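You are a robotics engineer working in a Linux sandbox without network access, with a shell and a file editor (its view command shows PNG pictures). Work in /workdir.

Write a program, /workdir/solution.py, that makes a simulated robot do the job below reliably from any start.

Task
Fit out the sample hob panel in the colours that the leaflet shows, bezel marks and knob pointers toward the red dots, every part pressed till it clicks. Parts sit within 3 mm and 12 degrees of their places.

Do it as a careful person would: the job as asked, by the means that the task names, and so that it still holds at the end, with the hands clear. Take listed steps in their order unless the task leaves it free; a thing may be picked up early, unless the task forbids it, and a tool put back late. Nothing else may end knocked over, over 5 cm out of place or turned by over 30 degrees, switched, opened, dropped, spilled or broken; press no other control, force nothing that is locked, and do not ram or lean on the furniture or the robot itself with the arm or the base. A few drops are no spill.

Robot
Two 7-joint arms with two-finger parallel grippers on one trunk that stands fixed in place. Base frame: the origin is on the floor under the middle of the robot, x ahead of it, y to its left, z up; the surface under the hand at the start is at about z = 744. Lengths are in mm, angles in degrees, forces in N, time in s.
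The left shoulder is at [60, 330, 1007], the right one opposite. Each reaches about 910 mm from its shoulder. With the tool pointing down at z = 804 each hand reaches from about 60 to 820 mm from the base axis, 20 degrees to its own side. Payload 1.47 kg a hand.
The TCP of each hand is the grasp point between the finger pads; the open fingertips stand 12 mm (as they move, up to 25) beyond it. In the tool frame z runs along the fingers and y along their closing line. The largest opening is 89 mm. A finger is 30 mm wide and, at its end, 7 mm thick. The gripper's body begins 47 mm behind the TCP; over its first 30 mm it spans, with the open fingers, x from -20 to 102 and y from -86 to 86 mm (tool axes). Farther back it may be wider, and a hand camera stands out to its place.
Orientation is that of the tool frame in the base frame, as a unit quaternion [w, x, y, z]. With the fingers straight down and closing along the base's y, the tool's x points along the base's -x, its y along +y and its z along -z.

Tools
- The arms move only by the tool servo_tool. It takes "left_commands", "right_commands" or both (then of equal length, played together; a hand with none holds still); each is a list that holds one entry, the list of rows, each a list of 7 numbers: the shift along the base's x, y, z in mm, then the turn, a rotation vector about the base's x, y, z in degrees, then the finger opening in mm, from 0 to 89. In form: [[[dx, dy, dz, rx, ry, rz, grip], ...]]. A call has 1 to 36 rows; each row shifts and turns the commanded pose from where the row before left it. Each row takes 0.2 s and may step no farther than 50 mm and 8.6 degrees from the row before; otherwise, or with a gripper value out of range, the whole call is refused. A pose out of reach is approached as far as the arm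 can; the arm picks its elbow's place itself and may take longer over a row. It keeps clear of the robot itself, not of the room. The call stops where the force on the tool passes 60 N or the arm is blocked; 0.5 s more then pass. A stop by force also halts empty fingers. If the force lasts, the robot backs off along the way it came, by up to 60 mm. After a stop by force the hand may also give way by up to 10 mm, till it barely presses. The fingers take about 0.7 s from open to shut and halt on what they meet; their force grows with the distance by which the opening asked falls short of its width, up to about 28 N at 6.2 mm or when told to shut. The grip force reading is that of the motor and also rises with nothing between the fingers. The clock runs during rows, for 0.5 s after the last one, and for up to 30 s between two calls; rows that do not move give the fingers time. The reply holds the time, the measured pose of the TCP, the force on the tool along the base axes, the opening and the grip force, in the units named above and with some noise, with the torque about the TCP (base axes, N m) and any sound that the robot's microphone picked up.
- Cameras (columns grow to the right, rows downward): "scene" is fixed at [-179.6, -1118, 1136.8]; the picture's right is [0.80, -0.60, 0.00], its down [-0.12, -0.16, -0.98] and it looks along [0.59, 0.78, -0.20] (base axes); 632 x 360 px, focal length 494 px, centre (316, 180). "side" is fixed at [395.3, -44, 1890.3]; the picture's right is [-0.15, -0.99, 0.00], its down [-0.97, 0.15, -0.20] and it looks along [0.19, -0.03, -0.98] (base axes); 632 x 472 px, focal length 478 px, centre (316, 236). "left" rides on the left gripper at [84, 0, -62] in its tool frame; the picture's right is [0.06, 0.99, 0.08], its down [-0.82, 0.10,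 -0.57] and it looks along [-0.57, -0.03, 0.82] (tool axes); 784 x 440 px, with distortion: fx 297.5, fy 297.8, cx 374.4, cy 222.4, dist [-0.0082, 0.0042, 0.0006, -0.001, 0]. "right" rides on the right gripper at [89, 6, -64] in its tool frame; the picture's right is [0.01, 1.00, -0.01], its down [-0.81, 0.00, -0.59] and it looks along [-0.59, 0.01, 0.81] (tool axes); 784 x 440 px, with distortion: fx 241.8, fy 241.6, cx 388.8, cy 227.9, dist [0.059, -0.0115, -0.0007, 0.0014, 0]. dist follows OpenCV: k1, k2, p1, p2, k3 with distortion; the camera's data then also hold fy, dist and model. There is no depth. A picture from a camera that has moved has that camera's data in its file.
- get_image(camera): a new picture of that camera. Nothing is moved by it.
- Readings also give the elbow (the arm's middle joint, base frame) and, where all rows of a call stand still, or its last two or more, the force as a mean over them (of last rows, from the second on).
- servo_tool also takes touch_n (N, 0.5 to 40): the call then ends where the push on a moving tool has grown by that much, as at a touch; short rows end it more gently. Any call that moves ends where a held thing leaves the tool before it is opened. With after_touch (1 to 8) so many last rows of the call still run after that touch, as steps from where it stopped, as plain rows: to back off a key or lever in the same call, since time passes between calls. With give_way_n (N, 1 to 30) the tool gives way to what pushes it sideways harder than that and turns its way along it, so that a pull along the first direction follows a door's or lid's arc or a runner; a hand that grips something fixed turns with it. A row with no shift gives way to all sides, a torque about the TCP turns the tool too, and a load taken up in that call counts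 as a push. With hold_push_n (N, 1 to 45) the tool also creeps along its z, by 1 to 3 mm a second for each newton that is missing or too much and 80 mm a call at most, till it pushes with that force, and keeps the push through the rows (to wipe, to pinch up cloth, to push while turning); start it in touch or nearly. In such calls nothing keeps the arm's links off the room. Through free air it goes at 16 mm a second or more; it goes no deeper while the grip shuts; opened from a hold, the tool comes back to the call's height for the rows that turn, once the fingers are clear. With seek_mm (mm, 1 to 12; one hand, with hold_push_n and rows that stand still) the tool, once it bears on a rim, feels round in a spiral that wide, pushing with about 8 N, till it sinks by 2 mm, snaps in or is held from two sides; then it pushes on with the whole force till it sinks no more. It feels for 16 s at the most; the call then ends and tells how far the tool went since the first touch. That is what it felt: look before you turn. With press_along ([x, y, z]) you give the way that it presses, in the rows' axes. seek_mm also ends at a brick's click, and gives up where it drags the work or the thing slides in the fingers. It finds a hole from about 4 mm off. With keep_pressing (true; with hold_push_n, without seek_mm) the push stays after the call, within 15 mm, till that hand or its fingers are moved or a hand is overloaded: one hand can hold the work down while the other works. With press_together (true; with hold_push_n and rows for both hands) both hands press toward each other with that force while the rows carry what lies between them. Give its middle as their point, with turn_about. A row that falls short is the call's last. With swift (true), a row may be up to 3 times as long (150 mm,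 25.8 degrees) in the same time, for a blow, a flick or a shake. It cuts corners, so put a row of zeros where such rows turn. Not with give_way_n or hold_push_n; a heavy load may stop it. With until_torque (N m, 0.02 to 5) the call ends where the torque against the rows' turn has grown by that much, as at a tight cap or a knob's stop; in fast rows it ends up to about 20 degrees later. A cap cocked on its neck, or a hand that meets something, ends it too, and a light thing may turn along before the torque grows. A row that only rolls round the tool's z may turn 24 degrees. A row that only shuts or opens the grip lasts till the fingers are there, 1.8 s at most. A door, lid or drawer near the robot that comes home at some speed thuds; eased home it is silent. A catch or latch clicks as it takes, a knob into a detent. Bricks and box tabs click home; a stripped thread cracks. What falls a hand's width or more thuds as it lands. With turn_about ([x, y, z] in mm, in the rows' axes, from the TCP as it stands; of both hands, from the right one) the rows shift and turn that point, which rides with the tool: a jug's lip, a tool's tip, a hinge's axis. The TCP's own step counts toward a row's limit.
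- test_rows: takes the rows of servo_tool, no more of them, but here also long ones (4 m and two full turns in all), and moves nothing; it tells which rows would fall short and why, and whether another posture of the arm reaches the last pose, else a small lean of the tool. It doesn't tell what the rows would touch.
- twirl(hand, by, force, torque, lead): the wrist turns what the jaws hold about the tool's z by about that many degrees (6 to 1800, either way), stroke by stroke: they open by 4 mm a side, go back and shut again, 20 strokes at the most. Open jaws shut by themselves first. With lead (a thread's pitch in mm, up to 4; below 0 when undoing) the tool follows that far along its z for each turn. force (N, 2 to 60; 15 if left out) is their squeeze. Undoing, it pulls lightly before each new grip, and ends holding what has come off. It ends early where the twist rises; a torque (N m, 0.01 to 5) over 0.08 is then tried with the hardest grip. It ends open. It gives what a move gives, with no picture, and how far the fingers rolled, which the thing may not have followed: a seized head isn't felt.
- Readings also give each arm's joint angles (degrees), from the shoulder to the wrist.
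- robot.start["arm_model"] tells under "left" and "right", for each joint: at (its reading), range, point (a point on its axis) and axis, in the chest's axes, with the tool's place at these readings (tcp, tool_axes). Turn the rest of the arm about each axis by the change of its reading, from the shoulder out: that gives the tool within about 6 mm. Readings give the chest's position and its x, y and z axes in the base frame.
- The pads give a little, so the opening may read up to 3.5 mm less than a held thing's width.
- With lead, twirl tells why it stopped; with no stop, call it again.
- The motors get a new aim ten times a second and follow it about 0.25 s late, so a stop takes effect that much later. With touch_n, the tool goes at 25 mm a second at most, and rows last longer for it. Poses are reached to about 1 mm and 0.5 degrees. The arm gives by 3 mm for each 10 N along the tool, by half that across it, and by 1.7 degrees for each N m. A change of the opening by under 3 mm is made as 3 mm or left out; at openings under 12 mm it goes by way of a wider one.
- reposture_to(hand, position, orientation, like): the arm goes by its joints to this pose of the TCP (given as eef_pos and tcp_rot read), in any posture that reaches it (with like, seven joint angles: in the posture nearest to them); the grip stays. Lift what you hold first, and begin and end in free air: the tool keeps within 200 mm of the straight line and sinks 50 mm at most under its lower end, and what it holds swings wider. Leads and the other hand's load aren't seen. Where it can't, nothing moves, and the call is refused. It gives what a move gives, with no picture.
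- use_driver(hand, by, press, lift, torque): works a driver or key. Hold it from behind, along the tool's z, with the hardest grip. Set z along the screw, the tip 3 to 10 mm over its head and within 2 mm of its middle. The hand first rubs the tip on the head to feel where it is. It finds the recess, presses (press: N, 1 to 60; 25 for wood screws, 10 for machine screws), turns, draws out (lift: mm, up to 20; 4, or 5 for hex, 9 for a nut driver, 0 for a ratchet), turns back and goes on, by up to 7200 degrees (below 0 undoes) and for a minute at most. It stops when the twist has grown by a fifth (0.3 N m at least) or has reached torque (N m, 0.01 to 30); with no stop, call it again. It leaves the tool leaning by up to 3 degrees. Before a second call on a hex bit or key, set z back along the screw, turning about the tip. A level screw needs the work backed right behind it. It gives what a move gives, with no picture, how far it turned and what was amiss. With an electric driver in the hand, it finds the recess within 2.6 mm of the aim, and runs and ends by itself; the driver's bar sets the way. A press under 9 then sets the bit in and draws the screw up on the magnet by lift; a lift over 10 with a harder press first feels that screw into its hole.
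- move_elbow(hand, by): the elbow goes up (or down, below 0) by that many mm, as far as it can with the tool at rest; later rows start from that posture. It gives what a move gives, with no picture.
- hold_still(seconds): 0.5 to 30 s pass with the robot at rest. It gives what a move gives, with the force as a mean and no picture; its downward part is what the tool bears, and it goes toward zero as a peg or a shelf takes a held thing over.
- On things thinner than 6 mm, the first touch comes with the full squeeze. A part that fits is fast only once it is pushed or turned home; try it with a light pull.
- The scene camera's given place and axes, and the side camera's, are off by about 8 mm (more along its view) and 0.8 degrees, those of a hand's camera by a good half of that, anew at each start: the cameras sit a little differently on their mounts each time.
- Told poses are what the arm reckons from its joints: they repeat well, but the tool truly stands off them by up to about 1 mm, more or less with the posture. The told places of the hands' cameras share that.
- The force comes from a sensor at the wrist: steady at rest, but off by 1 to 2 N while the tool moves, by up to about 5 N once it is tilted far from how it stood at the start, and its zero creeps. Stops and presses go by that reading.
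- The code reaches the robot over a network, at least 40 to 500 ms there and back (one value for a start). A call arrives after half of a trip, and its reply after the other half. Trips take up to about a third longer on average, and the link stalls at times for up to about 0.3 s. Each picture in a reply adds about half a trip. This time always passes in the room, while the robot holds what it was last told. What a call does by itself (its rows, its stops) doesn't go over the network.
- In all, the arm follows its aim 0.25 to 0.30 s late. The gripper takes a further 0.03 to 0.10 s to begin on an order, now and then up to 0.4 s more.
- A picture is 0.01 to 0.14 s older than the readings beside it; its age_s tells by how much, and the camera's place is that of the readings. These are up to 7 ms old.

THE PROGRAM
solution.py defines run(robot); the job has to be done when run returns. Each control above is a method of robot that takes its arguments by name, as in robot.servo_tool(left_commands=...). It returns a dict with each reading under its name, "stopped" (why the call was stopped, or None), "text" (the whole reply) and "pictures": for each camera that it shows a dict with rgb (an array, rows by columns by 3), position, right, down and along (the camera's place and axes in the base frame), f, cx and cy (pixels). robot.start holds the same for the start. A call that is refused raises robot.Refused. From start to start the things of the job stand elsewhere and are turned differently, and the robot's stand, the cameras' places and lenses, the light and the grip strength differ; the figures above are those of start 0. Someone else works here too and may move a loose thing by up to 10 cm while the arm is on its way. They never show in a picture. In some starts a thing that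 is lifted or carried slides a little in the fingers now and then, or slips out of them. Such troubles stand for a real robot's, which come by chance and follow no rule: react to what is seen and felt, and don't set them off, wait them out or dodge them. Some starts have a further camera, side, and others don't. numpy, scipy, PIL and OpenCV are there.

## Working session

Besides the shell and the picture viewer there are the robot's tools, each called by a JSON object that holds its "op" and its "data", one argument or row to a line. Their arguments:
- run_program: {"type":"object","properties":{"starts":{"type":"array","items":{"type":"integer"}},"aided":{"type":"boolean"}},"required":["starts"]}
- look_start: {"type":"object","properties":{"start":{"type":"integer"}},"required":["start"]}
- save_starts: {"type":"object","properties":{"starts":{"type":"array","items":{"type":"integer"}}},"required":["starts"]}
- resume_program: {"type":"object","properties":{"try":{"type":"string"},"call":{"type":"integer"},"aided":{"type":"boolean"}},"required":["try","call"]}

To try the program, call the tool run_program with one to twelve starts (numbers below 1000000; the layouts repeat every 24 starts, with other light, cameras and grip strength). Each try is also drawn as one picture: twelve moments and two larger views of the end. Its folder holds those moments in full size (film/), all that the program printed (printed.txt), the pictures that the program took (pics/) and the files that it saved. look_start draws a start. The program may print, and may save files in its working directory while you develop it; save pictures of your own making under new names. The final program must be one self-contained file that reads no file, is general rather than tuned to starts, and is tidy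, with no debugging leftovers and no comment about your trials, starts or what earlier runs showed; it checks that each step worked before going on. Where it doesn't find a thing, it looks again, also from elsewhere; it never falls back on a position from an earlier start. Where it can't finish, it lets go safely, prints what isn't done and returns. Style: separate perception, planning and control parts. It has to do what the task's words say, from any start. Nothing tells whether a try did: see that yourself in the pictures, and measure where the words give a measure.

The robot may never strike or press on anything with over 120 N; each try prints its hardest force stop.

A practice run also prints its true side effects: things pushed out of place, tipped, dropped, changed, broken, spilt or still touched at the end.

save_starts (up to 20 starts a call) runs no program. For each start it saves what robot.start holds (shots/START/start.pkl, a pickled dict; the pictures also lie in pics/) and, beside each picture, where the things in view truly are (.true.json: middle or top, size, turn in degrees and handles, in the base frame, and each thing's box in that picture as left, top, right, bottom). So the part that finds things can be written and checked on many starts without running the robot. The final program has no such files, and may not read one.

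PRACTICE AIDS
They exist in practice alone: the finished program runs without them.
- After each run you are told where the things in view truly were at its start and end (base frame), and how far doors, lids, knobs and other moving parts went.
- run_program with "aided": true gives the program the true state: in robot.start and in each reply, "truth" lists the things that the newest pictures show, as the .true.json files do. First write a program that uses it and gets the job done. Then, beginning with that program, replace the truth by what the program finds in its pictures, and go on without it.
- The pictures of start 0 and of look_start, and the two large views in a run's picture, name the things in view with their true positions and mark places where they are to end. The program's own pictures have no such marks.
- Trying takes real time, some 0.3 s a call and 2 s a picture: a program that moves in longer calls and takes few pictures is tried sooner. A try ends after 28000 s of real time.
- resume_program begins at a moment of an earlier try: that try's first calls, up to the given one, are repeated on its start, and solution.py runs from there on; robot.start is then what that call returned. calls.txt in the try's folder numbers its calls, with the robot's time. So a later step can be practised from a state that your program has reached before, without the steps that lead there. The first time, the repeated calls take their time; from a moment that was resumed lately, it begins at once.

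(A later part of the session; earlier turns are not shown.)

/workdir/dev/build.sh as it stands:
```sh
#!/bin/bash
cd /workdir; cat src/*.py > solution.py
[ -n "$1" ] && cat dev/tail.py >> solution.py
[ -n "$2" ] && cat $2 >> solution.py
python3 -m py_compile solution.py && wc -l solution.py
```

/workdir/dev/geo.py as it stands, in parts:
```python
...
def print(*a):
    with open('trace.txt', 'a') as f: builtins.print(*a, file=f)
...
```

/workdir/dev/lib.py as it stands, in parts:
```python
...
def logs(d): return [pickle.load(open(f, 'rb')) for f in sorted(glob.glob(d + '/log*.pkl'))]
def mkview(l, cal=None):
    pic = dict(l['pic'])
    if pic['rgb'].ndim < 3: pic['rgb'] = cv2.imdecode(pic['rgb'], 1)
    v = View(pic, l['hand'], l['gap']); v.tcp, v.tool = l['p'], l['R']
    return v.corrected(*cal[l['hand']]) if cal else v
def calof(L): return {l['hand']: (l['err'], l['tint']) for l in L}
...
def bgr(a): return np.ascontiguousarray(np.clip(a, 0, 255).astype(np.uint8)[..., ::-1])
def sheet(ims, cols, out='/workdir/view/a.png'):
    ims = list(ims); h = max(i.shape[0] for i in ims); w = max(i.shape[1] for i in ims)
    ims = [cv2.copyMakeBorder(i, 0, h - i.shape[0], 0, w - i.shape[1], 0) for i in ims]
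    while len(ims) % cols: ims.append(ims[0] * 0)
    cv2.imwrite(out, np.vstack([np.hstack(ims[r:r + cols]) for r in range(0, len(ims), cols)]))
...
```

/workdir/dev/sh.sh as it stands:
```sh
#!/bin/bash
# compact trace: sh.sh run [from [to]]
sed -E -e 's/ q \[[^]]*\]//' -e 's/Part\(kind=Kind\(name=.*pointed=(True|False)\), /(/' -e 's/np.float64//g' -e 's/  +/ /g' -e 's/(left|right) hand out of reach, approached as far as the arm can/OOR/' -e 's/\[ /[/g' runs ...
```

```bash
cd /workdir && cat src/80_job.py
```

```text
# ======================================================================================
# The job
# ======================================================================================

PRESS_FORCES = (10.0, 18.0, 26.0, 34.0, 42.0, 48.0, 53.0)
MAX_TROUBLES = 10  # with one seat, before it is given up
MAX_MARK_ERROR = 5.0


class Job:
    def __init__(self, robot):
        self.arms = {hand: Arm(robot, hand) for hand in SIDE}
        self.arm = None    # the one at work; the other is parked
        self.world = None
        self.part = None   # the one being handled

    # ---- Moving about ----

    def use(self, hand):
        """Makes a hand the working one, with the other one out of its way."""
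        self.park(self.arms[other_hand(hand)])
        self.arm = self.arms[hand]
        if self.world and self.arm.wound_up and not self.arm.load:
            high = drawn_in(hand, self.arm.stance).at_height(self.world.table_z + 170.0)
            self.travel(high)
            self.arm.reposture(high)

    def park(self, arm):
        goal = parking(arm.hand)
        if not arm.is_at(goal, 20.0, 10.0):
            if self.world:
                self.travel(goal, arm)
            if arm.wound_up or not self.world:
                arm.reposture(goal)

    def travel(self, goal, arm=None):
        arm = arm or self.arm
        hang = 30.0
        if arm.load:
            hang = max(hang, *(-arm.load.hang(end.axes)[2] for end in (arm, goal)))
        hang += max(abs(goal.lean), abs(arm.stance.lean)) / 4
        if level_distance(arm.position, goal.position) < 25.0 and arm.is_at(goal, 300.0, 25.0):
            arm.follow([goal])
        else:
            arm.follow(plan_way(self.world, arm.hand, arm.stance, goal, hang))

    def tour(self, hand, stances):
        """Pictures from stances that all lie high over the table."""
        self.use(hand)
        self.arm.grip = OPEN
        views = []
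        for stance in stances:
            if self.world:
                self.travel(stance)
            else:
                self.arm.move(stance)
            views.append(self.arm.look())
        return views

    def look_at(self, point, distance):
        """Pictures of a point from several sides."""
        hand = nearest_hands(point)[0]
        stances = viewing_stances(self.world, hand, point, distance)
        return self.tour(hand, stances[::-1 if roll_of(hand, self.arms[hand].stance) > 0 else 1])

    def look_over_table(self, again):
        return [view for hand in SIDE for view in self.tour(hand, survey_stances(hand, again))]

    # ---- Getting to know the table ----

    def survey(self):
        """Finds the panel, the leaflet and the parts, and calibrates the cameras."""
        for arm in self.arms.values():
            self.park(arm)
        views = self.look_over_table(False)
        panel = find_panel(views)
        if not (panel and find_leaflet(views, panel)):
            views += self.look_over_table(True)
            panel = find_panel(views)
        if not panel:
            raise Trouble("the panel can't be found")
        panel = self.calibrate_cameras(views, panel)
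        views = [view.corrected(self.arms[view.hand].mount_error, self.arms[view.hand].tint)
                 for view in views]
        leaflet = find_leaflet(views, panel) or find_leaflet(self.look_over_table(True), panel)
        if not leaflet:
            raise Trouble("the leaflet can't be found")
        note("leaflet", leaflet)
        self.world = World(panel, leaflet)
        for view in views:
            self.world.observe(view)
        self.world.learn_hues()

    def calibrate_cameras(self, far_views, panel):
        views = []
        for rise in (0.0, 40.0, 15.0):
            for hand in reversed(SIDE):
                views += self.tour(hand, calibration_stances(hand, panel, rise))
            panel, errors, counts, miss = calibrate(far_views + views, panel)
            note("cal", panel, errors, counts, miss)
            if min(counts.values()) >= 24 and miss < 0.6:
                break
        else:
            raise Trouble("the panel's marks can't be made out")
        for hand, arm in self.arms.items():
            arm.mount_error = errors[hand]
            arm.tint = plate_tint([view.corrected(errors[hand]) for view in views
                                   if view.hand == hand], panel)
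        return panel

    def read_leaflet(self):
        """The steps of the job, with the colours that the leaflet's chart shows."""
        misfits, leads = 0.0, [0.0]
        for hand, stance in reading_stances(self.world):
            chart = find_chart(self.tour(hand, [stance])[0], self.world.leaflet)
            self.arm.move(drawn_in(hand, stance.shifted(60.0 * self.world.leaflet.axes[:, 2])))
            if chart is not None:
                misfits = misfits + chart_misfits(chart)
                colours, leads = zip(*map(best_order, misfits, (KNOB_COLOURS, CAP_COLOURS)))
                note("read", hand, stance, colours, leads)
                if min(leads) > 0.25:
                    break
        if min(leads) < 0.05:
            raise Trouble("the leaflet can't be read")
        return plan_steps(*colours)

    def inspect(self, wanted, place):
        """Looks closely at what lies at a place; tells whether it is the wanted part."""
        note("inspect", wanted.name, place)
        views = self.look_at(place, 175.0) or self.look_at(place, 260.0)
        finder = StrayFinder(views, self.world, wanted)
        for nearer in finder.places(place, 50.0)[:1] if views else []:
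            part = finder.pose(nearer)
            note("pose", part)
            if part.score > 0.35:
                self.world.add(part)
                return True
        return False

    def search(self, seat, near=None, may_be_tipped=False):
        """Looks for a seat's part: round the place where it was lost, then all over the table."""
        world, wanted = self.world, self.world.seated(seat)
        known = list(world.parts)
        looks = [functools.partial(self.look_over_table, again) for again in (True, False)]
        if near is not None:
            looks.insert(0, functools.partial(self.look_at, at_height(near, world.table_z), 290.0))
        for look in looks:
            views = look()
            for view in views:
                world.observe(view)
            found = world.take_unaccounted(wanted, known)
            upright = [part for part in found if part.name == wanted.name and part.score > 0.62
                       and not (part.kind.pointed and part.angle is None)]
            if upright and not may_be_tipped:
                world.add(max(upright, key=lambda part: part.score))
                return
            places = StrayFinder(views, world, wanted).places(world.panel.middle, 680.0)
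            if any(self.inspect(wanted, place) for place in places[:3]):
                return
        seat.troubles += MAX_TROUBLES // 2

    # ---- Taking a part and putting it down ----

    def approach(self, seat=None):
        """Hovers by the part until a close look confirms it; returns a grasp, if there is one."""
        world, arm = self.world, self.arm
        for _ in range(5):
            before = self.part
            grasp = plan_grasp(world, arm.hand, before, arm.stance.yaw, seat)
            if grasp is None:
                return None
            hover = grasp.stance(before).at_height(max(before.middle(world.scale)[2] + 64.0,
                                                       world.table_z + 72.0))
            arm.grip = min(grasp.opening + 10.0, OPEN)
            if before.tilt or before.foot[2] > world.table_z + 1.0:
                self.travel(hover)
                return grasp
            self.travel(hover_stance(world, arm.hand, hover, arm.grip))
            seen = [part for part in world.observe(arm.look()) if part.name == before.name]
            self.part = min(seen, key=lambda part: level_distance(part.foot, before.foot),
                            default=before)
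            if self.part is before or not overlap(self.part, before):
                self.part = before
                raise Gone(f"the {before.name} is not where it was")
            if self.part.kind.pointed and self.part.angle is None:
                raise Trouble(f"the {before.name} shows no mark")
            turned = wrap(grasp.stance(self.part).yaw - hover.yaw)
            if abs(turned) < 12.0 and grasp_room(world, arm.hand, self.part, grasp) > min(
                    grasp_room(world, arm.hand, before, grasp, self.part) - 1.0, 1.0):
                return grasp
        raise Trouble(f"the {self.part.name} can't be made out")

    def pick(self, grasp):
        world, arm, part = self.world, self.arm, self.part
        stance = grasp.stance(part)
        depth = 2 * (part.middle(world.scale) - part.foot)[2] - grasp.tip_height + 4.0
        arm.grip = grasp.opening
        arm.move(stance.at_height(arm.position[2]))
        arm.move_exactly(stance.shifted(depth * UP))
        arm.feel_down(arm.position[2] - stance.position[2], force=5.0, pace=3.0)
        if arm.position[2] > stance.position[2] + (5.0 if part.tipped else 2.5):
            raise Trouble(f"the fingers met something by the {part.name}")
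        arm.set_grip(0.0)
        if arm.gap < 5.0:
            raise Gone(f"the {part.name} is not between the fingers")
        if abs(arm.gap - grasp.width) > (10.0 if stance.lean or part.tipped else 2.0):
            raise Trouble(f"the fingers closed to {arm.gap} mm on the {part.name}")
        world.forget(part)
        arm.load = Load(part, world.scale, arm.stance)

    def put_down(self, takers):
        """Sets the load on a free spot of the table, and returns it as it should stand there."""
        world, arm, load = self.world, self.arm, self.arm.load
        down = plan_set_down(world, arm.hand, load, arm.stance, takers)
        self.travel(down.shifted(45.0 * UP))
        arm.move(down.shifted(10.0 * UP))
        arm.feel_down(18.0)
        foot = at_height(arm.position + load.hang(arm.axes), world.table_z)
        arm.release(max(2 * world.scale * load.part.kind.radius - arm.gap, 0.0) + 12.0)
        arm.move(down.shifted(50.0 * UP))
        angle = None if load.part.angle is None else down.yaw - load.twist
        return replace(load.part, foot=foot, angle=angle)

    def pass_over(self):
        """Passes an upturned load to the other hand, which takes it by its top."""
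        world, giver, taker = self.world, self.arm, self.arms[other_hand(self.arm.hand)]
        load, kind = giver.load, giver.load.part.kind
        for arm in (giver, taker):
            meeting = meeting_stance(world, arm.hand)
            self.travel(drawn_in(arm.hand, arm.stance).at_height(meeting.position[2]), arm)
            arm.grip = 0.0
            arm.move(meeting)
        taker.rotate([0.0, 90.0, 0.0])
        ahead, back = taker.axes[:, 2], taker.position
        try:
            top = giver.position + giver.axes @ [load.middle[0], 0.0, load.points[:, 2].max()]
            for _ in range(2):
                taker.shift(top - (tip_length(0.0) + 9.0) * ahead - taker.position)
            if not taker.shift(14.0 * ahead, 1.0, touch_n=2.0):
                raise Trouble(f"the {taker.hand} hand does not find the {load.part.name}")
            width = np.ptp(load.points[:, 0])
            grip_at = taker.position + ahead * (tip_length(0.0) - tip_length(width)
                                                + world.scale * kind.top_grip)
            taker.shift(-4.0 * ahead)
            for short in (0.0, 0.8, 1.6):
                taker.set_grip(max(width + 12.0, 38.0))
                for _ in range(2):
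                    taker.shift(grip_at - short * ahead - taker.position, 3.0)
                taker.set_grip(0.0)
                if -3.0 < taker.gap - width < (0.9 if width < 30.0 else 5.0):
                    break
            else:
                taker.set_grip(max(width + 12.0, 38.0))
                raise Trouble(f"the {taker.hand} hand gets no hold on the {load.part.name}")
            giver.release(16.0)
            hang = tip_length(width) + world.scale * (kind.height - kind.top_grip)
            upright = replace(load.part, foot=-hang * UP, angle=load.twist + 90.0, tilt=0.0)
            taker.load = Load(upright, world.scale, Stance(np.zeros(3), 0.0))
        finally:
            taker.shift(back - taker.position)
            taker.rotate([0.0, -90.0, 0.0])
        self.use(taker.hand)

    def bring_near(self, seat):
        """Moves the part to where it can be taken for its seat, and rights it on the way."""
        grasp = None
        for hand in nearest_hands(self.part.foot):
            if not grasp and plan_grasp(self.world, hand, self.part, 0.0):
                self.use(hand)
                grasp = self.approach()
        if not grasp:
            raise Trouble(f"the {self.part.name} can't be gripped")
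        lay_well = not self.part.tilt and self.part.foot[2] < self.world.table_z + 1.0
        self.pick(grasp)
        if self.part.tilt == 180.0 and not grasp.lean:
            self.pass_over()
        self.part = self.put_down(hands_over(self.world.seated(seat).foot))
        if lay_well:
            self.world.add(self.part)
        elif not self.inspect(self.part, self.part.foot + 10.0 * UP):
            raise Trouble(f"the {self.part.name} has rolled away")

    # ---- Fitting a part ----

    def insert(self, seat):
        """Lets the load into its seat and leaves it there."""
        world, arm = self.world, self.arm
        yaw = seat_yaw(world, arm.hand, seat, arm.load.twist)
        hang = arm.load.hang(tool_axes(yaw))
        home = Stance(world.seated(seat).foot - hang, yaw)
        over = home.at_height(world.free_height(home.position, home.position) + max(-hang[2], 30) + 14)
        for stance in beside_seat(world, arm.hand, arm.stance, over) + [over]:
            self.travel(stance)
        lead_in = world.scale * seat.kind.lead_in
        arm.sounds.clear()
        arm.move_exactly(home.shifted((lead_in + 7.0) * UP))
        arm.feel_down(lead_in + 10.0, force=2.0)
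        for radius in (3.0, 5.0, 7.0, None):
            proud = arm.position[2] - home.position[2]
            note("proud", arm.position - home.position)
            on_rim = radius == 3.0 and proud > lead_in - 2.5
            if proud < 2.6 or arm.heard_click() or (not on_rim and arm.is_held_sideways()):
                break
            if radius is None:
                raise Trouble(f"the {seat.name} does not go in")
            arm.seek(radius, 4.5)
        arm.release(8.0)
        seat.filled = True

    def align(self, seat):
        """Checks that a part's mark points to its red dot, and turns it there if it doesn't."""
        world, arm = self.world, self.arm
        part = world.seated(seat)
        part.foot = part.foot + CLICK_TRAVEL * UP
        width = world.scale * part.kind.width
        grasp = Grasp(0.0, 0.0, width, 5.0, world.scale * part.kind.grip_height, 0.0)
        above = grasp.stance(part).shifted((world.scale * part.kind.height + 24.0) * UP)
        for tries_left in (2, 1, 0):
            arm.move(replace(above, yaw=arm.stance.yaw))
            if part.kind is KNOB:
                arm.follow([replace(above, yaw=part.angle + np.clip(wrap(arm.stance.yaw - part.angle),
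                                                                    -40.0, 40.0))])
            angle = PartFinder(arm.look(), world.scale).mark_angle(part)
            if angle is None:
                raise Trouble(f"the {seat.name} shows no mark")
            error = wrap(angle - part.angle)
            note("mark error", error)
            if abs(error) <= MAX_MARK_ERROR or arm.heard_click():
                return
            if not tries_left or abs(error) > 50.0:
                raise Trouble(f"the {seat.name} points {abs(error):.0f} degrees off")
            grip = replace(grasp, twist=error / 2).stance(part)
            arm.grip = grasp.opening
            arm.move(replace(above, yaw=grip.yaw))
            arm.move_exactly(grip)
            arm.set_grip(0.0)
            arm.rotate([0.0, 0.0, -error])
            arm.release(8.0)

    def press(self, seat):
        """Presses a part that rests in its seat until it clicks."""
        world, arm = self.world, self.arm
        part, gap = world.seated(seat), world.scale * seat.kind.press_gap
        top = Stance(part.foot + (world.scale * part.kind.height + tip_length(gap)) * UP,
                     arm.stance.yaw)
        for _ in range(2):
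            if arm.position[2] < top.position[2] + 15.0:
                arm.move(top.shifted(18.0 * UP))
            if arm.heard_click():
                return
            top.yaw = press_yaw(arm.hand, part, top.yaw)
            arm.grip = gap
            arm.move(top.shifted(16.0 * UP))
            arm.move_exactly(top.shifted(10.0 * UP))
            arm.feel_down(13.0)
            proud = arm.position[2] - top.position[2]
            note("top", arm.position - top.position)
            if not -1.5 < proud < max(world.scale * seat.kind.lead_in - 1.5, 3.5):
                raise Trouble(f"the {seat.name} stands {proud:.1f} mm proud")
            arm.press_until_click(PRESS_FORCES)
            note("top after", arm.position - top.position)
        arm.move(top.shifted(18.0 * UP))
        if not arm.heard_click():
            raise Trouble(f"the {seat.name} does not click")

    def advance(self, seat):
        """Fits the part in its seat, or brings it a step nearer to that."""
        hands = fitting_hands(self.world, self.part, seat)
        for hand in sorted(hands, key=lambda hand: hand != self.arm.hand):
            if plan_grasp(self.world, hand, self.part, 0.0, seat):
                self.use(hand)
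                grasp = self.approach(seat)
                if grasp:
                    self.pick(grasp)
                    self.insert(seat)
                    if seat.kind.pointed:
                        self.align(seat)
                    self.press(seat)
                    seat.clicked = True
                    return
        seat.troubles += 1
        self.bring_near(seat)

    # ---- When something goes wrong ----

    def empty_hands(self):
        """Puts down what a hand holds, opens the fingers and draws them up."""
        for arm in sorted(self.arms.values(), key=lambda arm: not arm.load):
            if arm.load:
                self.use(arm.hand)
                try:
                    self.put_down(SIDE)
                except Trouble:
                    if arm.load:
                        arm.feel_down(arm.position[2] - self.world.table_z, pace=4.0)
                        arm.release(12.0)
            if arm is self.arm:
                if 5.0 < arm.gap and arm.grip < arm.gap - 3.0:
                    arm.release(8.0)
                arm.shift(max(self.world.table_z + 115.0 - arm.position[2], 1.0) * UP)

    def recover(self, seat, trouble):
        """Gets back to a state from which the seat can be tried again."""
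        world = self.world
        seat.troubles += 1
        self.empty_hands()
        if seat.filled:
            seat.filled = False
            part = world.seated(seat)
            world.add(replace(part, foot=part.foot + CLICK_TRAVEL * UP, score=1.0))
        elif self.part:
            world.forget(self.part)
            if world.lacks(seat):
                self.search(seat, self.arm.position, not isinstance(trouble, Gone))

    # ---- The whole of it ----

    def do_step(self, step):
        while seats := [seat for seat in step if not seat.clicked and seat.troubles < MAX_TROUBLES
                        and (seat.under is None or seat.under.clicked)]:
            seat, self.part = choose_task(self.world, seats, self.arm.hand)
            note("===", seat.name, self.part)
            try:
                try:
                    if self.part:
                        self.advance(seat)
                    else:
                        self.search(seat)
                except Trouble as trouble:
                    print(f"Trying again: {trouble}.")
                    note("TROUBLE", trouble)
                    self.recover(seat, trouble)
            except Trouble as trouble:
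                print(f"While recovering: {trouble}.")
                note("TROUBLE2", trouble)

    def work(self):
        self.survey()
        steps = self.read_leaflet()
        self.world.seats = [seat for step in steps for seat in step]
        for step in steps:
            self.do_step(step)

    def finish(self):
        """Clears the hands, and tells what isn't done."""
        seats = self.world.seats if self.world else []
        undone = [seat.name for seat in seats if not seat.clicked] if seats else ["everything"]
        print(f"Not done: {', '.join(undone)}." if undone else "All parts have clicked home.")
        if self.world:
            self.empty_hands()
        for arm in self.arms.values():
            self.park(arm)


def run(robot):
    job = Job(robot)
    for stage in (job.work, job.finish):
        try:
            stage()
        except (Trouble, robot.Refused) as trouble:
            print(f"Stopped: {trouble}.")
```

```bash
cd /workdir && nproc && dev/build.sh dev
```

```text
2
2183 solution.py
```

{"op": "run_program", "data": {
  "starts": [3,5,6,7],
  "aided": true
}}

```text
start 3: the program ran to its end; ended at 783 s after 469 calls; force stops 0; side effects: none; picture: runs/012_start3/film.png
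truly, at the start (base frame, mm): knob bezel middle [732.0, 268.0, 741.0], turned 155.0 degrees; knob bezel middle [622.0, 541.0, 741.0], turned -58.0 degrees; knob bezel middle [709.0, 402.0, 741.0], turned 149.0 degrees; knob bezel middle [698.0, 81.0, 741.0], turned -64.0 degrees; hob knob middle [700.0, -167.0, 750.0], turned -19.0 degrees; hob knob middle [719.0, -105.0, 750.0], turned 3.0 degrees; hob knob middle [713.0, -265.0, 750.0], turned -97.0 degrees; hob knob middle [485.0, -170.0, 750.0], turned -126.0 degrees; centre cap middle [558.0, -263.0, 743.0], turned -114.0 degrees; centre cap middle [784.0, -1.0, 743.0], turned -169.0 degrees; centre cap middle [862.0, -293.0, 743.0], turned -178.0 degrees; centre cap middle [467.0, 55.0, 743.0], turned -164.0 degrees; timer lens middle [432.0, 224.0, 744.0], turned 155.0 degrees; spark key middle [501.0, -3.0, 745.0], turned 130.0 degrees
truly, at the end (base frame, mm): knob bezel middle [579.0, 81.0, 764.0], turned -83.0 degrees; knob bezel middle [564.0, 228.0, 764.0], turned -85.0 degrees; knob bezel middle [571.0, 155.0, 764.0], turned -83.0 degrees; knob bezel middle [586.0, 7.0, 764.0], turned -83.0 degrees; hob knob middle [564.0, 228.0, 783.0], turned -87.0 degrees; hob knob middle [571.0, 155.0, 783.0], turned -78.0 degrees; hob knob middle [579.0, 81.0, 783.0], turned -84.0 degrees; hob knob middle [586.0, 7.0, 783.0], turned -85.0 degrees; centre cap middle [564.0, 228.0, 796.0], turned -105.0 degrees; centre cap middle [571.0, 155.0, 796.0], turned -179.0 degrees; centre cap middle [579.0, 81.0, 796.0], turned -171.0 degrees; centre cap middle [586.0, 7.0, 796.0], turned -160.0 degrees; timer lens middle [594.0, -66.0, 768.0], turned 96.0 degrees; spark key middle [600.0, -121.0, 769.0], turned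 72.0 degrees
Trying again: the black knob has slipped out of the fingers.
Trying again: the orange cap is not where it was.
All parts have clicked home.
panel (array([562.8, 227.7, 758.2]), np.float64(-83.9), np.float64(1.055))

start 5: the program crashed; ended at 261 s after 143 calls; force stops 0; side effects: none; picture: runs/012_start5/film.png
truly, at the start (base frame, mm): knob bezel middle [646.0, 124.0, 738.0], turned 53.0 degrees; knob bezel middle [526.0, 425.0, 738.0], turned 77.0 degrees; knob bezel middle [534.0, 307.0, 738.0], turned 88.0 degrees; knob bezel middle [455.0, 46.0, 738.0], turned -11.0 degrees; hob knob middle [622.0, -401.0, 747.0], turned -149.0 degrees; hob knob middle [735.0, -1.0, 747.0], turned 176.0 degrees; hob knob middle [834.0, -277.0, 747.0], turned 167.0 degrees; hob knob middle [418.0, -343.0, 747.0], turned -160.0 degrees; centre cap middle [548.0, 225.0, 739.0], turned 21.0 degrees; centre cap middle [647.0, 338.0, 739.0], turned 113.0 degrees; centre cap middle [777.0, -99.0, 739.0], turned -84.0 degrees; centre cap middle [506.0, -65.0, 739.0], turned 69.0 degrees; timer lens middle [663.0, 52.0, 741.0], turned 61.0 degrees; spark key middle [689.0, -260.0, 742.0], turned 29.0 degrees
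truly, at the end (base frame, mm): knob bezel middle [646.0, 124.0, 738.0], turned 53.0 degrees; knob bezel middle [559.0, 153.0, 760.0], turned -87.0 degrees; knob bezel middle [566.0, 82.0, 760.0], turned -86.0 degrees; knob bezel middle [579.0, -60.0, 760.0], turned -86.0 degrees; hob knob middle [622.0, -401.0, 747.0], turned -149.0 degrees; hob knob middle [735.0, -1.0, 747.0], turned 176.0 degrees; hob knob middle [834.0, -277.0, 747.0], turned 167.0 degrees; hob knob middle [418.0, -343.0, 747.0], turned -160.0 degrees; centre cap middle [548.0, 225.0, 739.0], turned 21.0 degrees; centre cap middle [647.0, 338.0, 739.0], turned 113.0 degrees; centre cap middle [777.0, -99.0, 739.0], turned -84.0 degrees; centre cap middle [506.0, -65.0, 739.0], turned 69.0 degrees; timer lens middle [664.0, 52.0, 741.0], turned 61.0 degrees; spark key middle [689.0, -260.0, 742.0], turned 29.0 degrees; leaflet middle [922.0, 15.0, 870.0], turned -87.0 degrees
Trying again: the bezel is not where it was.
Trying again: the fingers met something by the bezel.
panel (array([559.2, 153. , 754.8]), np.float64(-84.6), np.float64(1.014))
Traceback (most recent call last):
  File "solution.py", line 2182, in run
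    try: _run(_Spy(robot))
         ~~~~^^^^^^^^^^^^^
  File "solution.py", line 2133, in run
    stage()
    ~~~~~^^
  File "solution.py", line 2116, in work
    self.do_step(step)
    ~~~~~~~~~~~~^^^^^^
  File "solution.py", line 2100, in do_step
    self.advance(seat)
    ~~~~~~~~~~~~^^^^^^
  File "solution.py", line 2056, in advance
    self.bring_near(seat)
    ~~~~~~~~~~~~~~~^^^^^^
  File "solution.py", line 1942, in bring_near
    if not grasp and plan_grasp(self.world, hand, self.part, 0.0):
                     ~~~~~~~~~~^^^^^^^^^^^^^^^^^^^^^^^^^^^^^^^^^^
  File "solution.py", line 1308, in plan_grasp
    leans = LEANS[:1] if seat else (-15.0,) * (75.0 < part.tilt < 130.0) + LEANS
                                   ~~~~~~~~~^~~~~~~~~~~~~~~~~~~~~~~~~~~~
TypeError: can't multiply sequence by non-int of type 'numpy.bool'

start 6: the program ran to its end; ended at 761 s after 490 calls; force stops 0; side effects: none; picture: runs/012_start6/film.png
truly, at the start (base frame, mm): knob bezel middle [564.0, 137.0, 745.0], turned -58.0 degrees; knob bezel middle [624.0, 553.0, 745.0], turned 6.0 degrees; knob bezel middle [727.0, 208.0, 745.0], turned -124.0 degrees; knob bezel middle [540.0, -26.0, 745.0], turned -11.0 degrees; hob knob middle [472.0, 117.0, 753.0], turned -91.0 degrees; hob knob middle [805.0, -65.0, 753.0], turned 54.0 degrees; hob knob middle [546.0, -272.0, 753.0], turned -96.0 degrees; hob knob middle [610.0, -216.0, 753.0], turned 109.0 degrees; centre cap middle [758.0, 129.0, 747.0], turned 94.0 degrees; centre cap middle [457.0, -106.0, 747.0], turned -118.0 degrees; centre cap middle [734.0, -73.0, 747.0], turned -96.0 degrees; centre cap middle [810.0, 338.0, 747.0], turned 165.0 degrees; timer lens middle [719.0, 303.0, 748.0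], turned 119.0 degrees; spark key middle [839.0, 157.0, 749.0], turned -37.0 degrees
truly, at the end (base frame, mm): knob bezel middle [630.0, 70.0, 766.0], turned -99.0 degrees; knob bezel middle [646.0, 200.0, 766.0], turned -99.0 degrees; knob bezel middle [638.0, 135.0, 766.0], turned -95.0 degrees; knob bezel middle [621.0, 5.0, 766.0], turned -98.0 degrees; hob knob middle [646.0, 200.0, 783.0], turned -98.0 degrees; hob knob middle [638.0, 135.0, 783.0], turned -96.0 degrees; hob knob middle [630.0, 70.0, 783.0], turned -97.0 degrees; hob knob middle [621.0, 5.0, 783.0], turned -97.0 degrees; centre cap middle [646.0, 200.0, 794.0], turned 162.0 degrees; centre cap middle [638.0, 135.0, 794.0], turned -130.0 degrees; centre cap middle [630.0, 70.0, 794.0], turned -91.0 degrees; centre cap middle [621.0, 5.0, 794.0], turned 158.0 degrees; timer lens middle [613.0, -60.0, 769.0], turned 83.0 degrees; spark key middle [607.0, -108.0, 771.0], turned -120.0 degrees; crank gear middle [550.0, -957.0, 766.0], turned -27.0 degrees
Trying again: the bezel is not where it was.
All parts have clicked home.
panel (array([646.9, 199.5, 761.5]), np.float64(-97.6), np.float64(0.938))

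start 7: the program ran to its end; ended at 863 s after 450 calls; force stops 0; side effects: none; picture: runs/012_start7/film.png
truly, at the start (base frame, mm): knob bezel middle [685.0, 83.0, 746.0], turned -20.0 degrees; knob bezel middle [668.0, -193.0, 746.0], turned -35.0 degrees; knob bezel middle [758.0, 9.0, 746.0], turned -31.0 degrees; knob bezel middle [782.0, 264.0, 746.0], turned -30.0 degrees; hob knob middle [428.0, -252.0, 755.0], turned -99.0 degrees; hob knob middle [679.0, -279.0, 755.0], turned 156.0 degrees; hob knob middle [496.0, -502.0, 755.0], turned -49.0 degrees; hob knob middle [440.0, -308.0, 755.0], turned 23.0 degrees; centre cap middle [774.0, 435.0, 748.0], turned 61.0 degrees; centre cap middle [669.0, 281.0, 748.0], turned 78.0 degrees; centre cap middle [491.0, 263.0, 748.0], turned -89.0 degrees; centre cap middle [429.0, 42.0, 748.0], turned 152.0 degrees; timer lens middle [739.0, 193.0, 749.0], turned -18.0 degrees; spark key middle [410.0, -53.0, 750.0], turned -94.0 degrees
truly, at the end (base frame, mm): knob bezel middle [584.0, 81.0, 769.0], turned -99.0 degrees; knob bezel middle [571.0, -61.0, 769.0], turned -97.0 degrees; knob bezel middle [577.0, 10.0, 769.0], turned -98.0 degrees; knob bezel middle [590.0, 152.0, 769.0], turned -97.0 degrees; hob knob middle [590.0, 152.0, 787.0], turned -100.0 degrees; hob knob middle [584.0, 81.0, 787.0], turned -97.0 degrees; hob knob middle [577.0, 10.0, 787.0], turned -95.0 degrees; hob knob middle [571.0, -61.0, 787.0], turned -95.0 degrees; centre cap middle [590.0, 152.0, 799.0], turned 48.0 degrees; centre cap middle [584.0, 81.0, 799.0], turned 77.0 degrees; centre cap middle [577.0, 10.0, 799.0], turned -89.0 degrees; centre cap middle [571.0, -61.0, 799.0],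 turned 102.0 degrees; timer lens middle [564.0, -132.0, 772.0], turned -95.0 degrees; spark key middle [560.0, -185.0, 773.0], turned -24.0 degrees
All parts have clicked home.
panel (array([590.2, 152.3, 764.3]), np.float64(-95.2), np.float64(1.02))
```

```bash
cd /workdir && dev/sh.sh 012_start5 112 150; grep -h -E "^real|mark error" runs/012*/trace.txt | tr '\n' ' ' | sed 's/mark error//g' | cut -c1-1500
```

```text
#112 l t 194.5 p [566. 82.2 784.6] F [-0.1 -0.1 -0.3] g 54.3 touch_n=2.0 TOUCH
proud [0.2 -0.1 6.6]
#113 l t 209.5 p [565.6 81.5 778.8] F [-0.4 0.1 0.5] g 54.3 hold_push_n=4.5 seek_mm=3.0 SANK the left tool went since the first touch: [-0.6, -0.5, 0.2]
proud [-0.2 -0.8 0.8]
#114 l t 210.6 p [565.6 81.5 778.6] F [-0.5 0.1 -0.4] g 62.4 
#115 l t 211.5 p [565.5 82.2 811.4] F [-0.3 0.3 -0.3] g 62.4 
#116 look 26 align knob bezel [0.2, 0.3, 51.8] rel 98 yaw -86.0 tilt 0
mark error -1.3501586297015251
#117 l t 213.3 p [565.9 81.8 804.8] F [-0.3 0.2 -0.1] g 30.4 
#118 l t 214.2 p [565.9 83.1 798.7] F [-0.4 0.1 -0.1] g 30.4 
#119 l t 216.4 p [566.3 82.5 790.4] F [-0.5 0.4 0.7] g 30.4 touch_n=2.5 TOUCH
top [0.5 0.2 1.9]
#120 l t 217.9 p [565.9 82.7 790.1] F [0.3 0.7 9.3] g 30.8 
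#121 l t 219.4 p [566. 82.7 789.2] F [0.3 -0.3 15. ] g 30.8 heard: snap
#122 l t 221.2 p [565.9 82.7 789.3] F [0.5 -0.5 3. ] g 30.4 
top after [0.1 0.4 0.8]
#123 l t 222.9 p [565.8 82.6 808.5] F [-0.3 0.1 -0.3] g 30.4 
=== bezel at place 3 (foot=array([645.2, 124.9, 732.5]), colour='', angle=144.0, tilt=0.0, spin=0.0, score=0.8131582736968994, hue=None)
#124 l t 225.3 p [565.5 82.5 820.3] F [-0.2 0.2 -0.4] g 76.8 
#125 l t 228.9 p [627.6 117.2 820.4] F [-0.2 0.2 -0.2] g 76.8 
#126 l t 229.8 p [627.8 117.5 805.5] F [-0.2 0.5 0.1] g 76.8 
#127 look 27 approach knob bezel [20.0, 1.5, 67.0] rel 119 yaw 53.0 tilt 0
#128 l t 231.9 p [646.8 125.2 806. ] F [-0.4 0.2 -0.4] g 66.8 
#129 l t 233.2 p [646.4 124.5 767.3] F [-0.3 0.5 -0.2] g 66.8 
#130 l t 235.0 p [646.8 124.6 759.3] F [-0.1 0.2 0.5] g 66.8 touch_n=5.0 TOUCH
TROUBLE the fingers met something by the bezel
#131 l t 236.8 p [646.2 124.2 847.1] F [0.1 0.1 -0.3] g 66.8 
#132 l t 238.4 p [710.6 162.1 910.2] F [-0.3 0.4 -0.3] g 88.8 
#133 look 28 tour knob bezel [-74.5, 1.3, 172.2] rel 113 yaw 53.0 tilt 0
#134 l t 242.1 p [666.1 52.4 910.4] F [0. 0.4 -0.4] g 88.8 
#135 look 29 tour timer lens [0.2, 2.0, 169.2] rel -134 yaw 61.0 tilt 0
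#136 l t 246.2 p [574.2 104.9 910.1] F [-0.2 0.2 -0.1] g 88.8 
#137 look 30 tour knob bezel [14.5, -20.5, 149.9] rel 169 yaw -86.0 tilt 0
STRAY 28 30 bezel
inspect bezel [647.5 122.5 742.5]
#138 l t 252.0 p [636.9 120.3 824.8] F [-0.3 0.4 0. ] g 88.8 
#139 look 31 tour knob bezel [-8.9, 0.9, 86.7] rel -52 yaw 53.0 tilt 0
#140 l t 257.5 p [656.6 125. 825.2] F [-0.3 0.2 -0.1] g 88.8 
#141 look 32 tour knob bezel [-10.1, -2.3, 87.2] rel 128 yaw 53.0 tilt 0
#142 l t 260.8 p [644.5 131.1 824.9] F [-0.4 0.4 0.3] g 88.8 
#143 look 33 tour knob bezel [-7.5, -0.9, 87.1] rel 38 yaw 53.0 tilt 0
STRAY 31 33 bezel
pose (foot=array([645.9, 124.5, 732.5]), colour='', angle=-79.9102142841524, tilt=(180.0), spin=0.0, score=(0.5503829219420374), hue=None)
=== bezel at place 3 (foot=array([645.9, 124.5, 732.5]), colour='', angle=-79.9102142841524, tilt=(180.0), spin=0.0, score=(0.5503829219420374), hue=None)
real 229 cpu 14
 -0.14273245988874805  1.857267540111252  2.857267540111252  1.857267540111252  -0.14273245988874805  -1.642732459888748  -1.642732459888748  4.357267540111252 real 662 cpu 19  -3.350158629701525  -0.3501586297015251  -1.3501586297015251 real 229 cpu 14  -1.3667680194993181  -0.36676801949931814  -0.36676801949931814  1.6332319805006819  -1.3667680194993181  0.13323198050068186  1.6332319805006819  -1.3667680194993181 real 626 cpu 17  -1.8033421920681576  -3.8033421920681576  -2.8033421920681576  -0.8033421920681576  -2.3033421920681576  0.6966578079318424  0.6966578079318424  0.6966578079318424 real 677 cpu 19 
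```

```bash
cd /workdir && sed -n 128,132p runs/012_start5/calls.txt | cut -c1-400; cat > /tmp/a.py <<'E'
exec(open('/workdir/dev/lib.py').read())
L = logs('/workdir/runs/012_start5'); cal = calof(L)
for p in L[26]['parts']: print(p['kind'], p['colour'], p['foot'], p['angle'], round(p['score'],2))
sheet([bgr(mkview(L[i], cal).rgb) for i in (26, 30, 31, 32)], 2)
E
python3 /tmp/a.py
```

```text
128 231.9 s servo_tool
129 233.2 s servo_tool
130 235.0 s servo_tool
131 236.8 s servo_tool
132 238.4 s servo_tool
bezel  [645.21 124.89 732.45] 144.0 0.81
knob red [ 833.93 -275.99  732.45] None 0.91
spark key  [ 688.08 -259.56  732.45] 0.0 0.85
timer lens  [663.36  52.74 732.45] 61.5 0.87
knob white [735.14  -0.51 732.45] 264.0 0.9
knob black [ 622.48 -397.81  732.45] 300.0 0.87
knob purple [ 418.63 -340.7   732.45] 291.0 0.84
cap white [776.71 -98.28 732.45] 0.0 0.84
cap orange [506.39 -64.44 732.45] 0.0 0.96
cap blue [646.69 339.25 732.45] 0.0 0.94
cap yellow [548.56 227.32 732.45] 0.0 0.88
```

View /workdir/view/a.png

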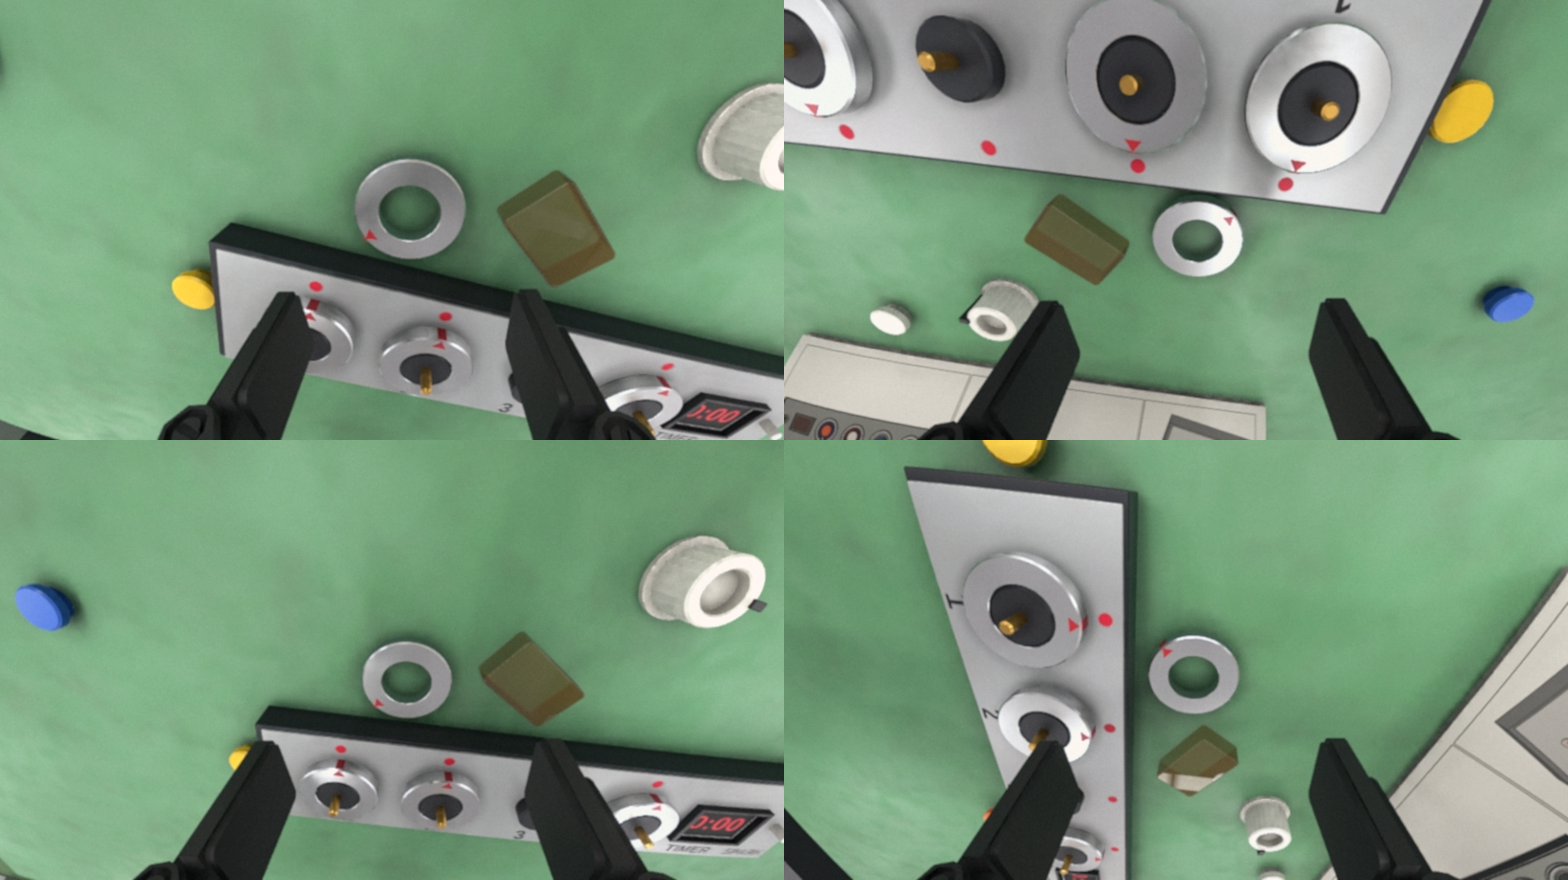

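```bash
cd /workdir && grep -n -E "TROUBLE|^===|^read|^cal" runs/012_start3/trace.txt | cut -c1-60 | tr '\n' ';'; echo; n=$(grep -B1 "TROUBLE the black" runs/012_start3/trace.txt | head -1 | cut -d' ' -f1 | tr -d '#'); W=200 dev/sh.sh 012_start3 $((n-5)) $((n+42))
```

```text
41:cal Panel(origin=array([562.8, 227.7, 758.2]), yaw=np.flo;48:read left Stance(position=array([790.6, -53.4, 814.4]), y;49:=== bezel at place 1 Part(kind=Kind(name='bezel', section;78:=== bezel at place 2 Part(kind=Kind(name='bezel', section;108:=== bezel at place 3 Part(kind=Kind(name='bezel', sectio;138:=== bezel at place 4 Part(kind=Kind(name='bezel', sectio;166:=== purple knob at place 4 Part(kind=Kind(name='knob', s;200:=== black knob at place 1 Part(kind=Kind(name='knob', se;211:TROUBLE the black knob has slipped out of the fingers;232:=== white knob at place 2 Part(kind=Kind(name='knob', se;247:=== red knob at place 3 Part(kind=Kind(name='knob', sect;278:=== black knob at place 1 Part(kind=Kind(name='knob', se;312:=== white knob at place 2 Part(kind=Kind(name='knob', se;346:=== blue cap at place 2 Part(kind=Kind(name='cap', secti;363:=== blue cap at place 2 Part(kind=Kind(name='cap', secti;388:=== orange cap at place 4 Part(kind=Kind(name='cap', sec;392:TROUBLE the orange cap is not where it was;394:=== orange cap at place 4 Part(kind=Kind(name='cap', sec;418:=== yellow cap at place 1 Part(kind=Kind(name='cap', sec;433:=== white cap at place 3 Part(kind=Kind(name='cap', sect;449:=== white cap at place 3 Part(kind=Kind(name='cap', sect;472:=== yellow cap at place 1 Part(kind=Kind(name='cap', sec;501:=== spark key Part(kind=Kind(name='spark key', sections=;528:=== timer lens Part(kind=Kind(name='timer lens', section;
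#172 r t 280.4 p [700.9 -167.1 812.8] F [-0.1 0. -0.2] g 50.8 
#173 r t 281.5 p [699.8 -166.3 790.7] F [-0.1 -0.1 -0.2] g 50.8 
#174 r t 284.1 p [699.8 -166.9 766.1] F [-0.2 0.1 -0.6] g 50.8 touch_n=5.0 
#175 r t 285.4 p [699.8 -166.8 766.2] F [-0.1 0.1 -0.6] g 35.6 
#176 r t 286.5 p [700.5 -166.3 825.1] F [-0.1 0.2 -0.8] g 35.6 
#177 r t 288.1 p [491. -189.6 824.8] F [-0.3 -0.1 -0.7] g 0.0 the held thing left the tool
TROUBLE the black knob has slipped out of the fingers
#178 r t 289.2 p [490.7 -189.2 850.3] F [0. 0. -0.8] g 0.0 
#179 r t 290.5 p [490.8 -189.2 905.3] F [-0.4 -0.1 -0.5] g 0.0 
#180 r reposture_to t 292.2 p [491. -189.3 905.4] F [-0.1 0.1 -0.3] g 0.0 hand=right position=[490.7, -189.2, 904.9523772661412] orientation=[2.7570685141523697e-05, 0.6878555260304791, 0.725847624413
#181 r t 294.1 p [437.9 -136.8 912.2] F [0.1 0.3 -0.5] g 88.8 
#182 look 31 tour hob knob [-44.6, -31.5, 162.1] rel 27 yaw 72.0 tilt 0
#183 r t 297.4 p [543. -136.2 912.6] F [0. -0.1 -0.6] g 88.8 
#184 look 32 tour hob knob [-105.5, -29.5, 161.9] rel 117 yaw 72.0 tilt 0
#185 r t 303.2 p [436.7 -242.3 912. ] F [-0.2 -0.3 -0.2] g 88.8 
#186 look 33 tour hob knob [-45.1, 29.4, 162.5] rel -63 yaw 72.0 tilt 0
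STRAY 31 33 black knob
inspect black knob [445.8 -200.7 745. ]
#187 r t 307.8 p [439.3 -209.9 827. ] F [-0.1 0.3 -0.7] g 88.8 
#188 look 34 tour hob knob [-21.5, 1.9, 77.1] rel -78 yaw 72.0 tilt 0
#189 r t 313.4 p [447.7 -192. 826.9] F [-0.1 -0.2 -0.6] g 88.8 
#190 r t 314.2 p [447.6 -192.2 827. ] F [-0.1 -0.2 -0.3] g 88.8 
#191 look 35 tour hob knob [1.6, -1.5, 77.2] rel 102 yaw 72.0 tilt 0
#192 r t 317.5 p [434.6 -195.7 826.9] F [0.1 -0.1 -0.6] g 88.8 
#193 look 36 tour hob knob [-8.8, 10.4, 77.3] rel 12 yaw 72.0 tilt 0
STRAY 34 36 black knob
pose (foot=array([447.7, -190.1, 735. ]), colour='black', angle=-24.09874567537373, tilt=(0.0), spin=0.0, score=(1.149287039389487), hue=None)
=== white knob at place 2 (foot=array([718.6, -104.4, 735. ]), colour='white', angle=94.5, tilt=0.0, spin=0.0, score=0.8585144877433777, hue=None)
#194 r t 321.2 p [714.2 -123.8 824.9] F [0.5 0. -0.6] g 60.7 
#195 r t 322.1 p [714.5 -124.9 813.7] F [0.1 -0.3 -0.3] g 60.7 
#196 look 37 approach hob knob [20.2, 2.4, 63.1] rel 9 yaw 3.0 tilt 0
#197 r t 323.7 p [716.4 -105. 814.2] F [0.2 0.2 -0.3] g 50.8 
#198 r t 324.7 p [718.5 -104.6 790.8] F [0.1 0.2 -0.4] g 50.8 
#199 r t 327.4 p [718.5 -104.8 766.3] F [0. 0. -0.4] g 50.8 touch_n=5.0 
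#200 r t 328.4 p [718.3 -104.8 766.1] F [0.1 -0.4 -0.4] g 34.6 
#201 r t 329.6 p [715.7 -104.5 826.4] F [0.1 0. -0.1] g 34.6 
#202 r t 331.7 p [478.1 -93.9 825.6] F [0.3 0.1 -0.4] g 34.6 
#203 r t 332.5 p [478.6 -93.8 810.9] F [0.4 0.1 -0.6] g 34.6 
#204 r t 333.6 p [478. -93.1 776.3] F [0.4 0.1 -0.5] g 34.6 
#205 r t 336.1 p [478.5 -93.3 766.6] F [0.3 0.1 -0.4] g 34.6 touch_n=2.5 TOUCH
#206 r t 337.2 p [478.5 -93.3 766.6] F [0.2 -0.2 -0.5] g 54.8 
#207 r t 338.3 p [478.1 -94.1 815.8] F [0.1 0. -0.8] g 54.8 
=== red knob at place 3 (foot=array([712.6, -263.1, 735. ]), colour='red', angle=352.5, tilt=0.0, spin=0.0, score=0.9303728342056274, hue=2.438075065612793)
#208 r t 339.7 p [475.4 -93.8 824.4] F [0. -0.2 -0.5] g 60.7 
#209 r t 343.4 p [690.2 -259.7 824.2] F [0. 0. -0.8] g 60.7 
#210 r t 344.3 p [690.3 -260.4 813.6] F [-0.3 0.6 -0.2] g 61.1 
#211 look 38 approach hob knob [22.9, 1.0, 62.3] rel 1 yaw -97.0 tilt 0
#212 r t 346.4 p [711. -265.4 813.8] F [0.1 0.2 -0.8] g 50.8 
#213 r t 347.5 p [713.2 -266.3 789.8] F [0.1 -0.2 -0.7] g 50.8 
#214 r t 349.8 p [713.6 -266.1 766.8] F [0.5 -0.2 -0.6] g 50.8 touch_n=5.0 
#215 r t 350.9 p [712.8 -265.5 767.1] F [0.3 0.1 -0.8] g 35.6 
#216 r t 352.1 p [709.9 -265.2 841.3] F [0. -0.2 -0.6] g 35.6 
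#217 r t 354.8 p [575. 81.5 840.8] F [-0.3 -0.5 -1. ] g 35.6 
#218 r t 355.8 p [576.7 79.8 819. ] F [0.1 0. -0.6] g 35.6 
#219 r t 358.1 p [578.5 80.4 812.3] F [1. -0.3 0.1] g 35.6 touch_n=2.0 TOUCH
proud [0.9 -0.3 12.5]
```

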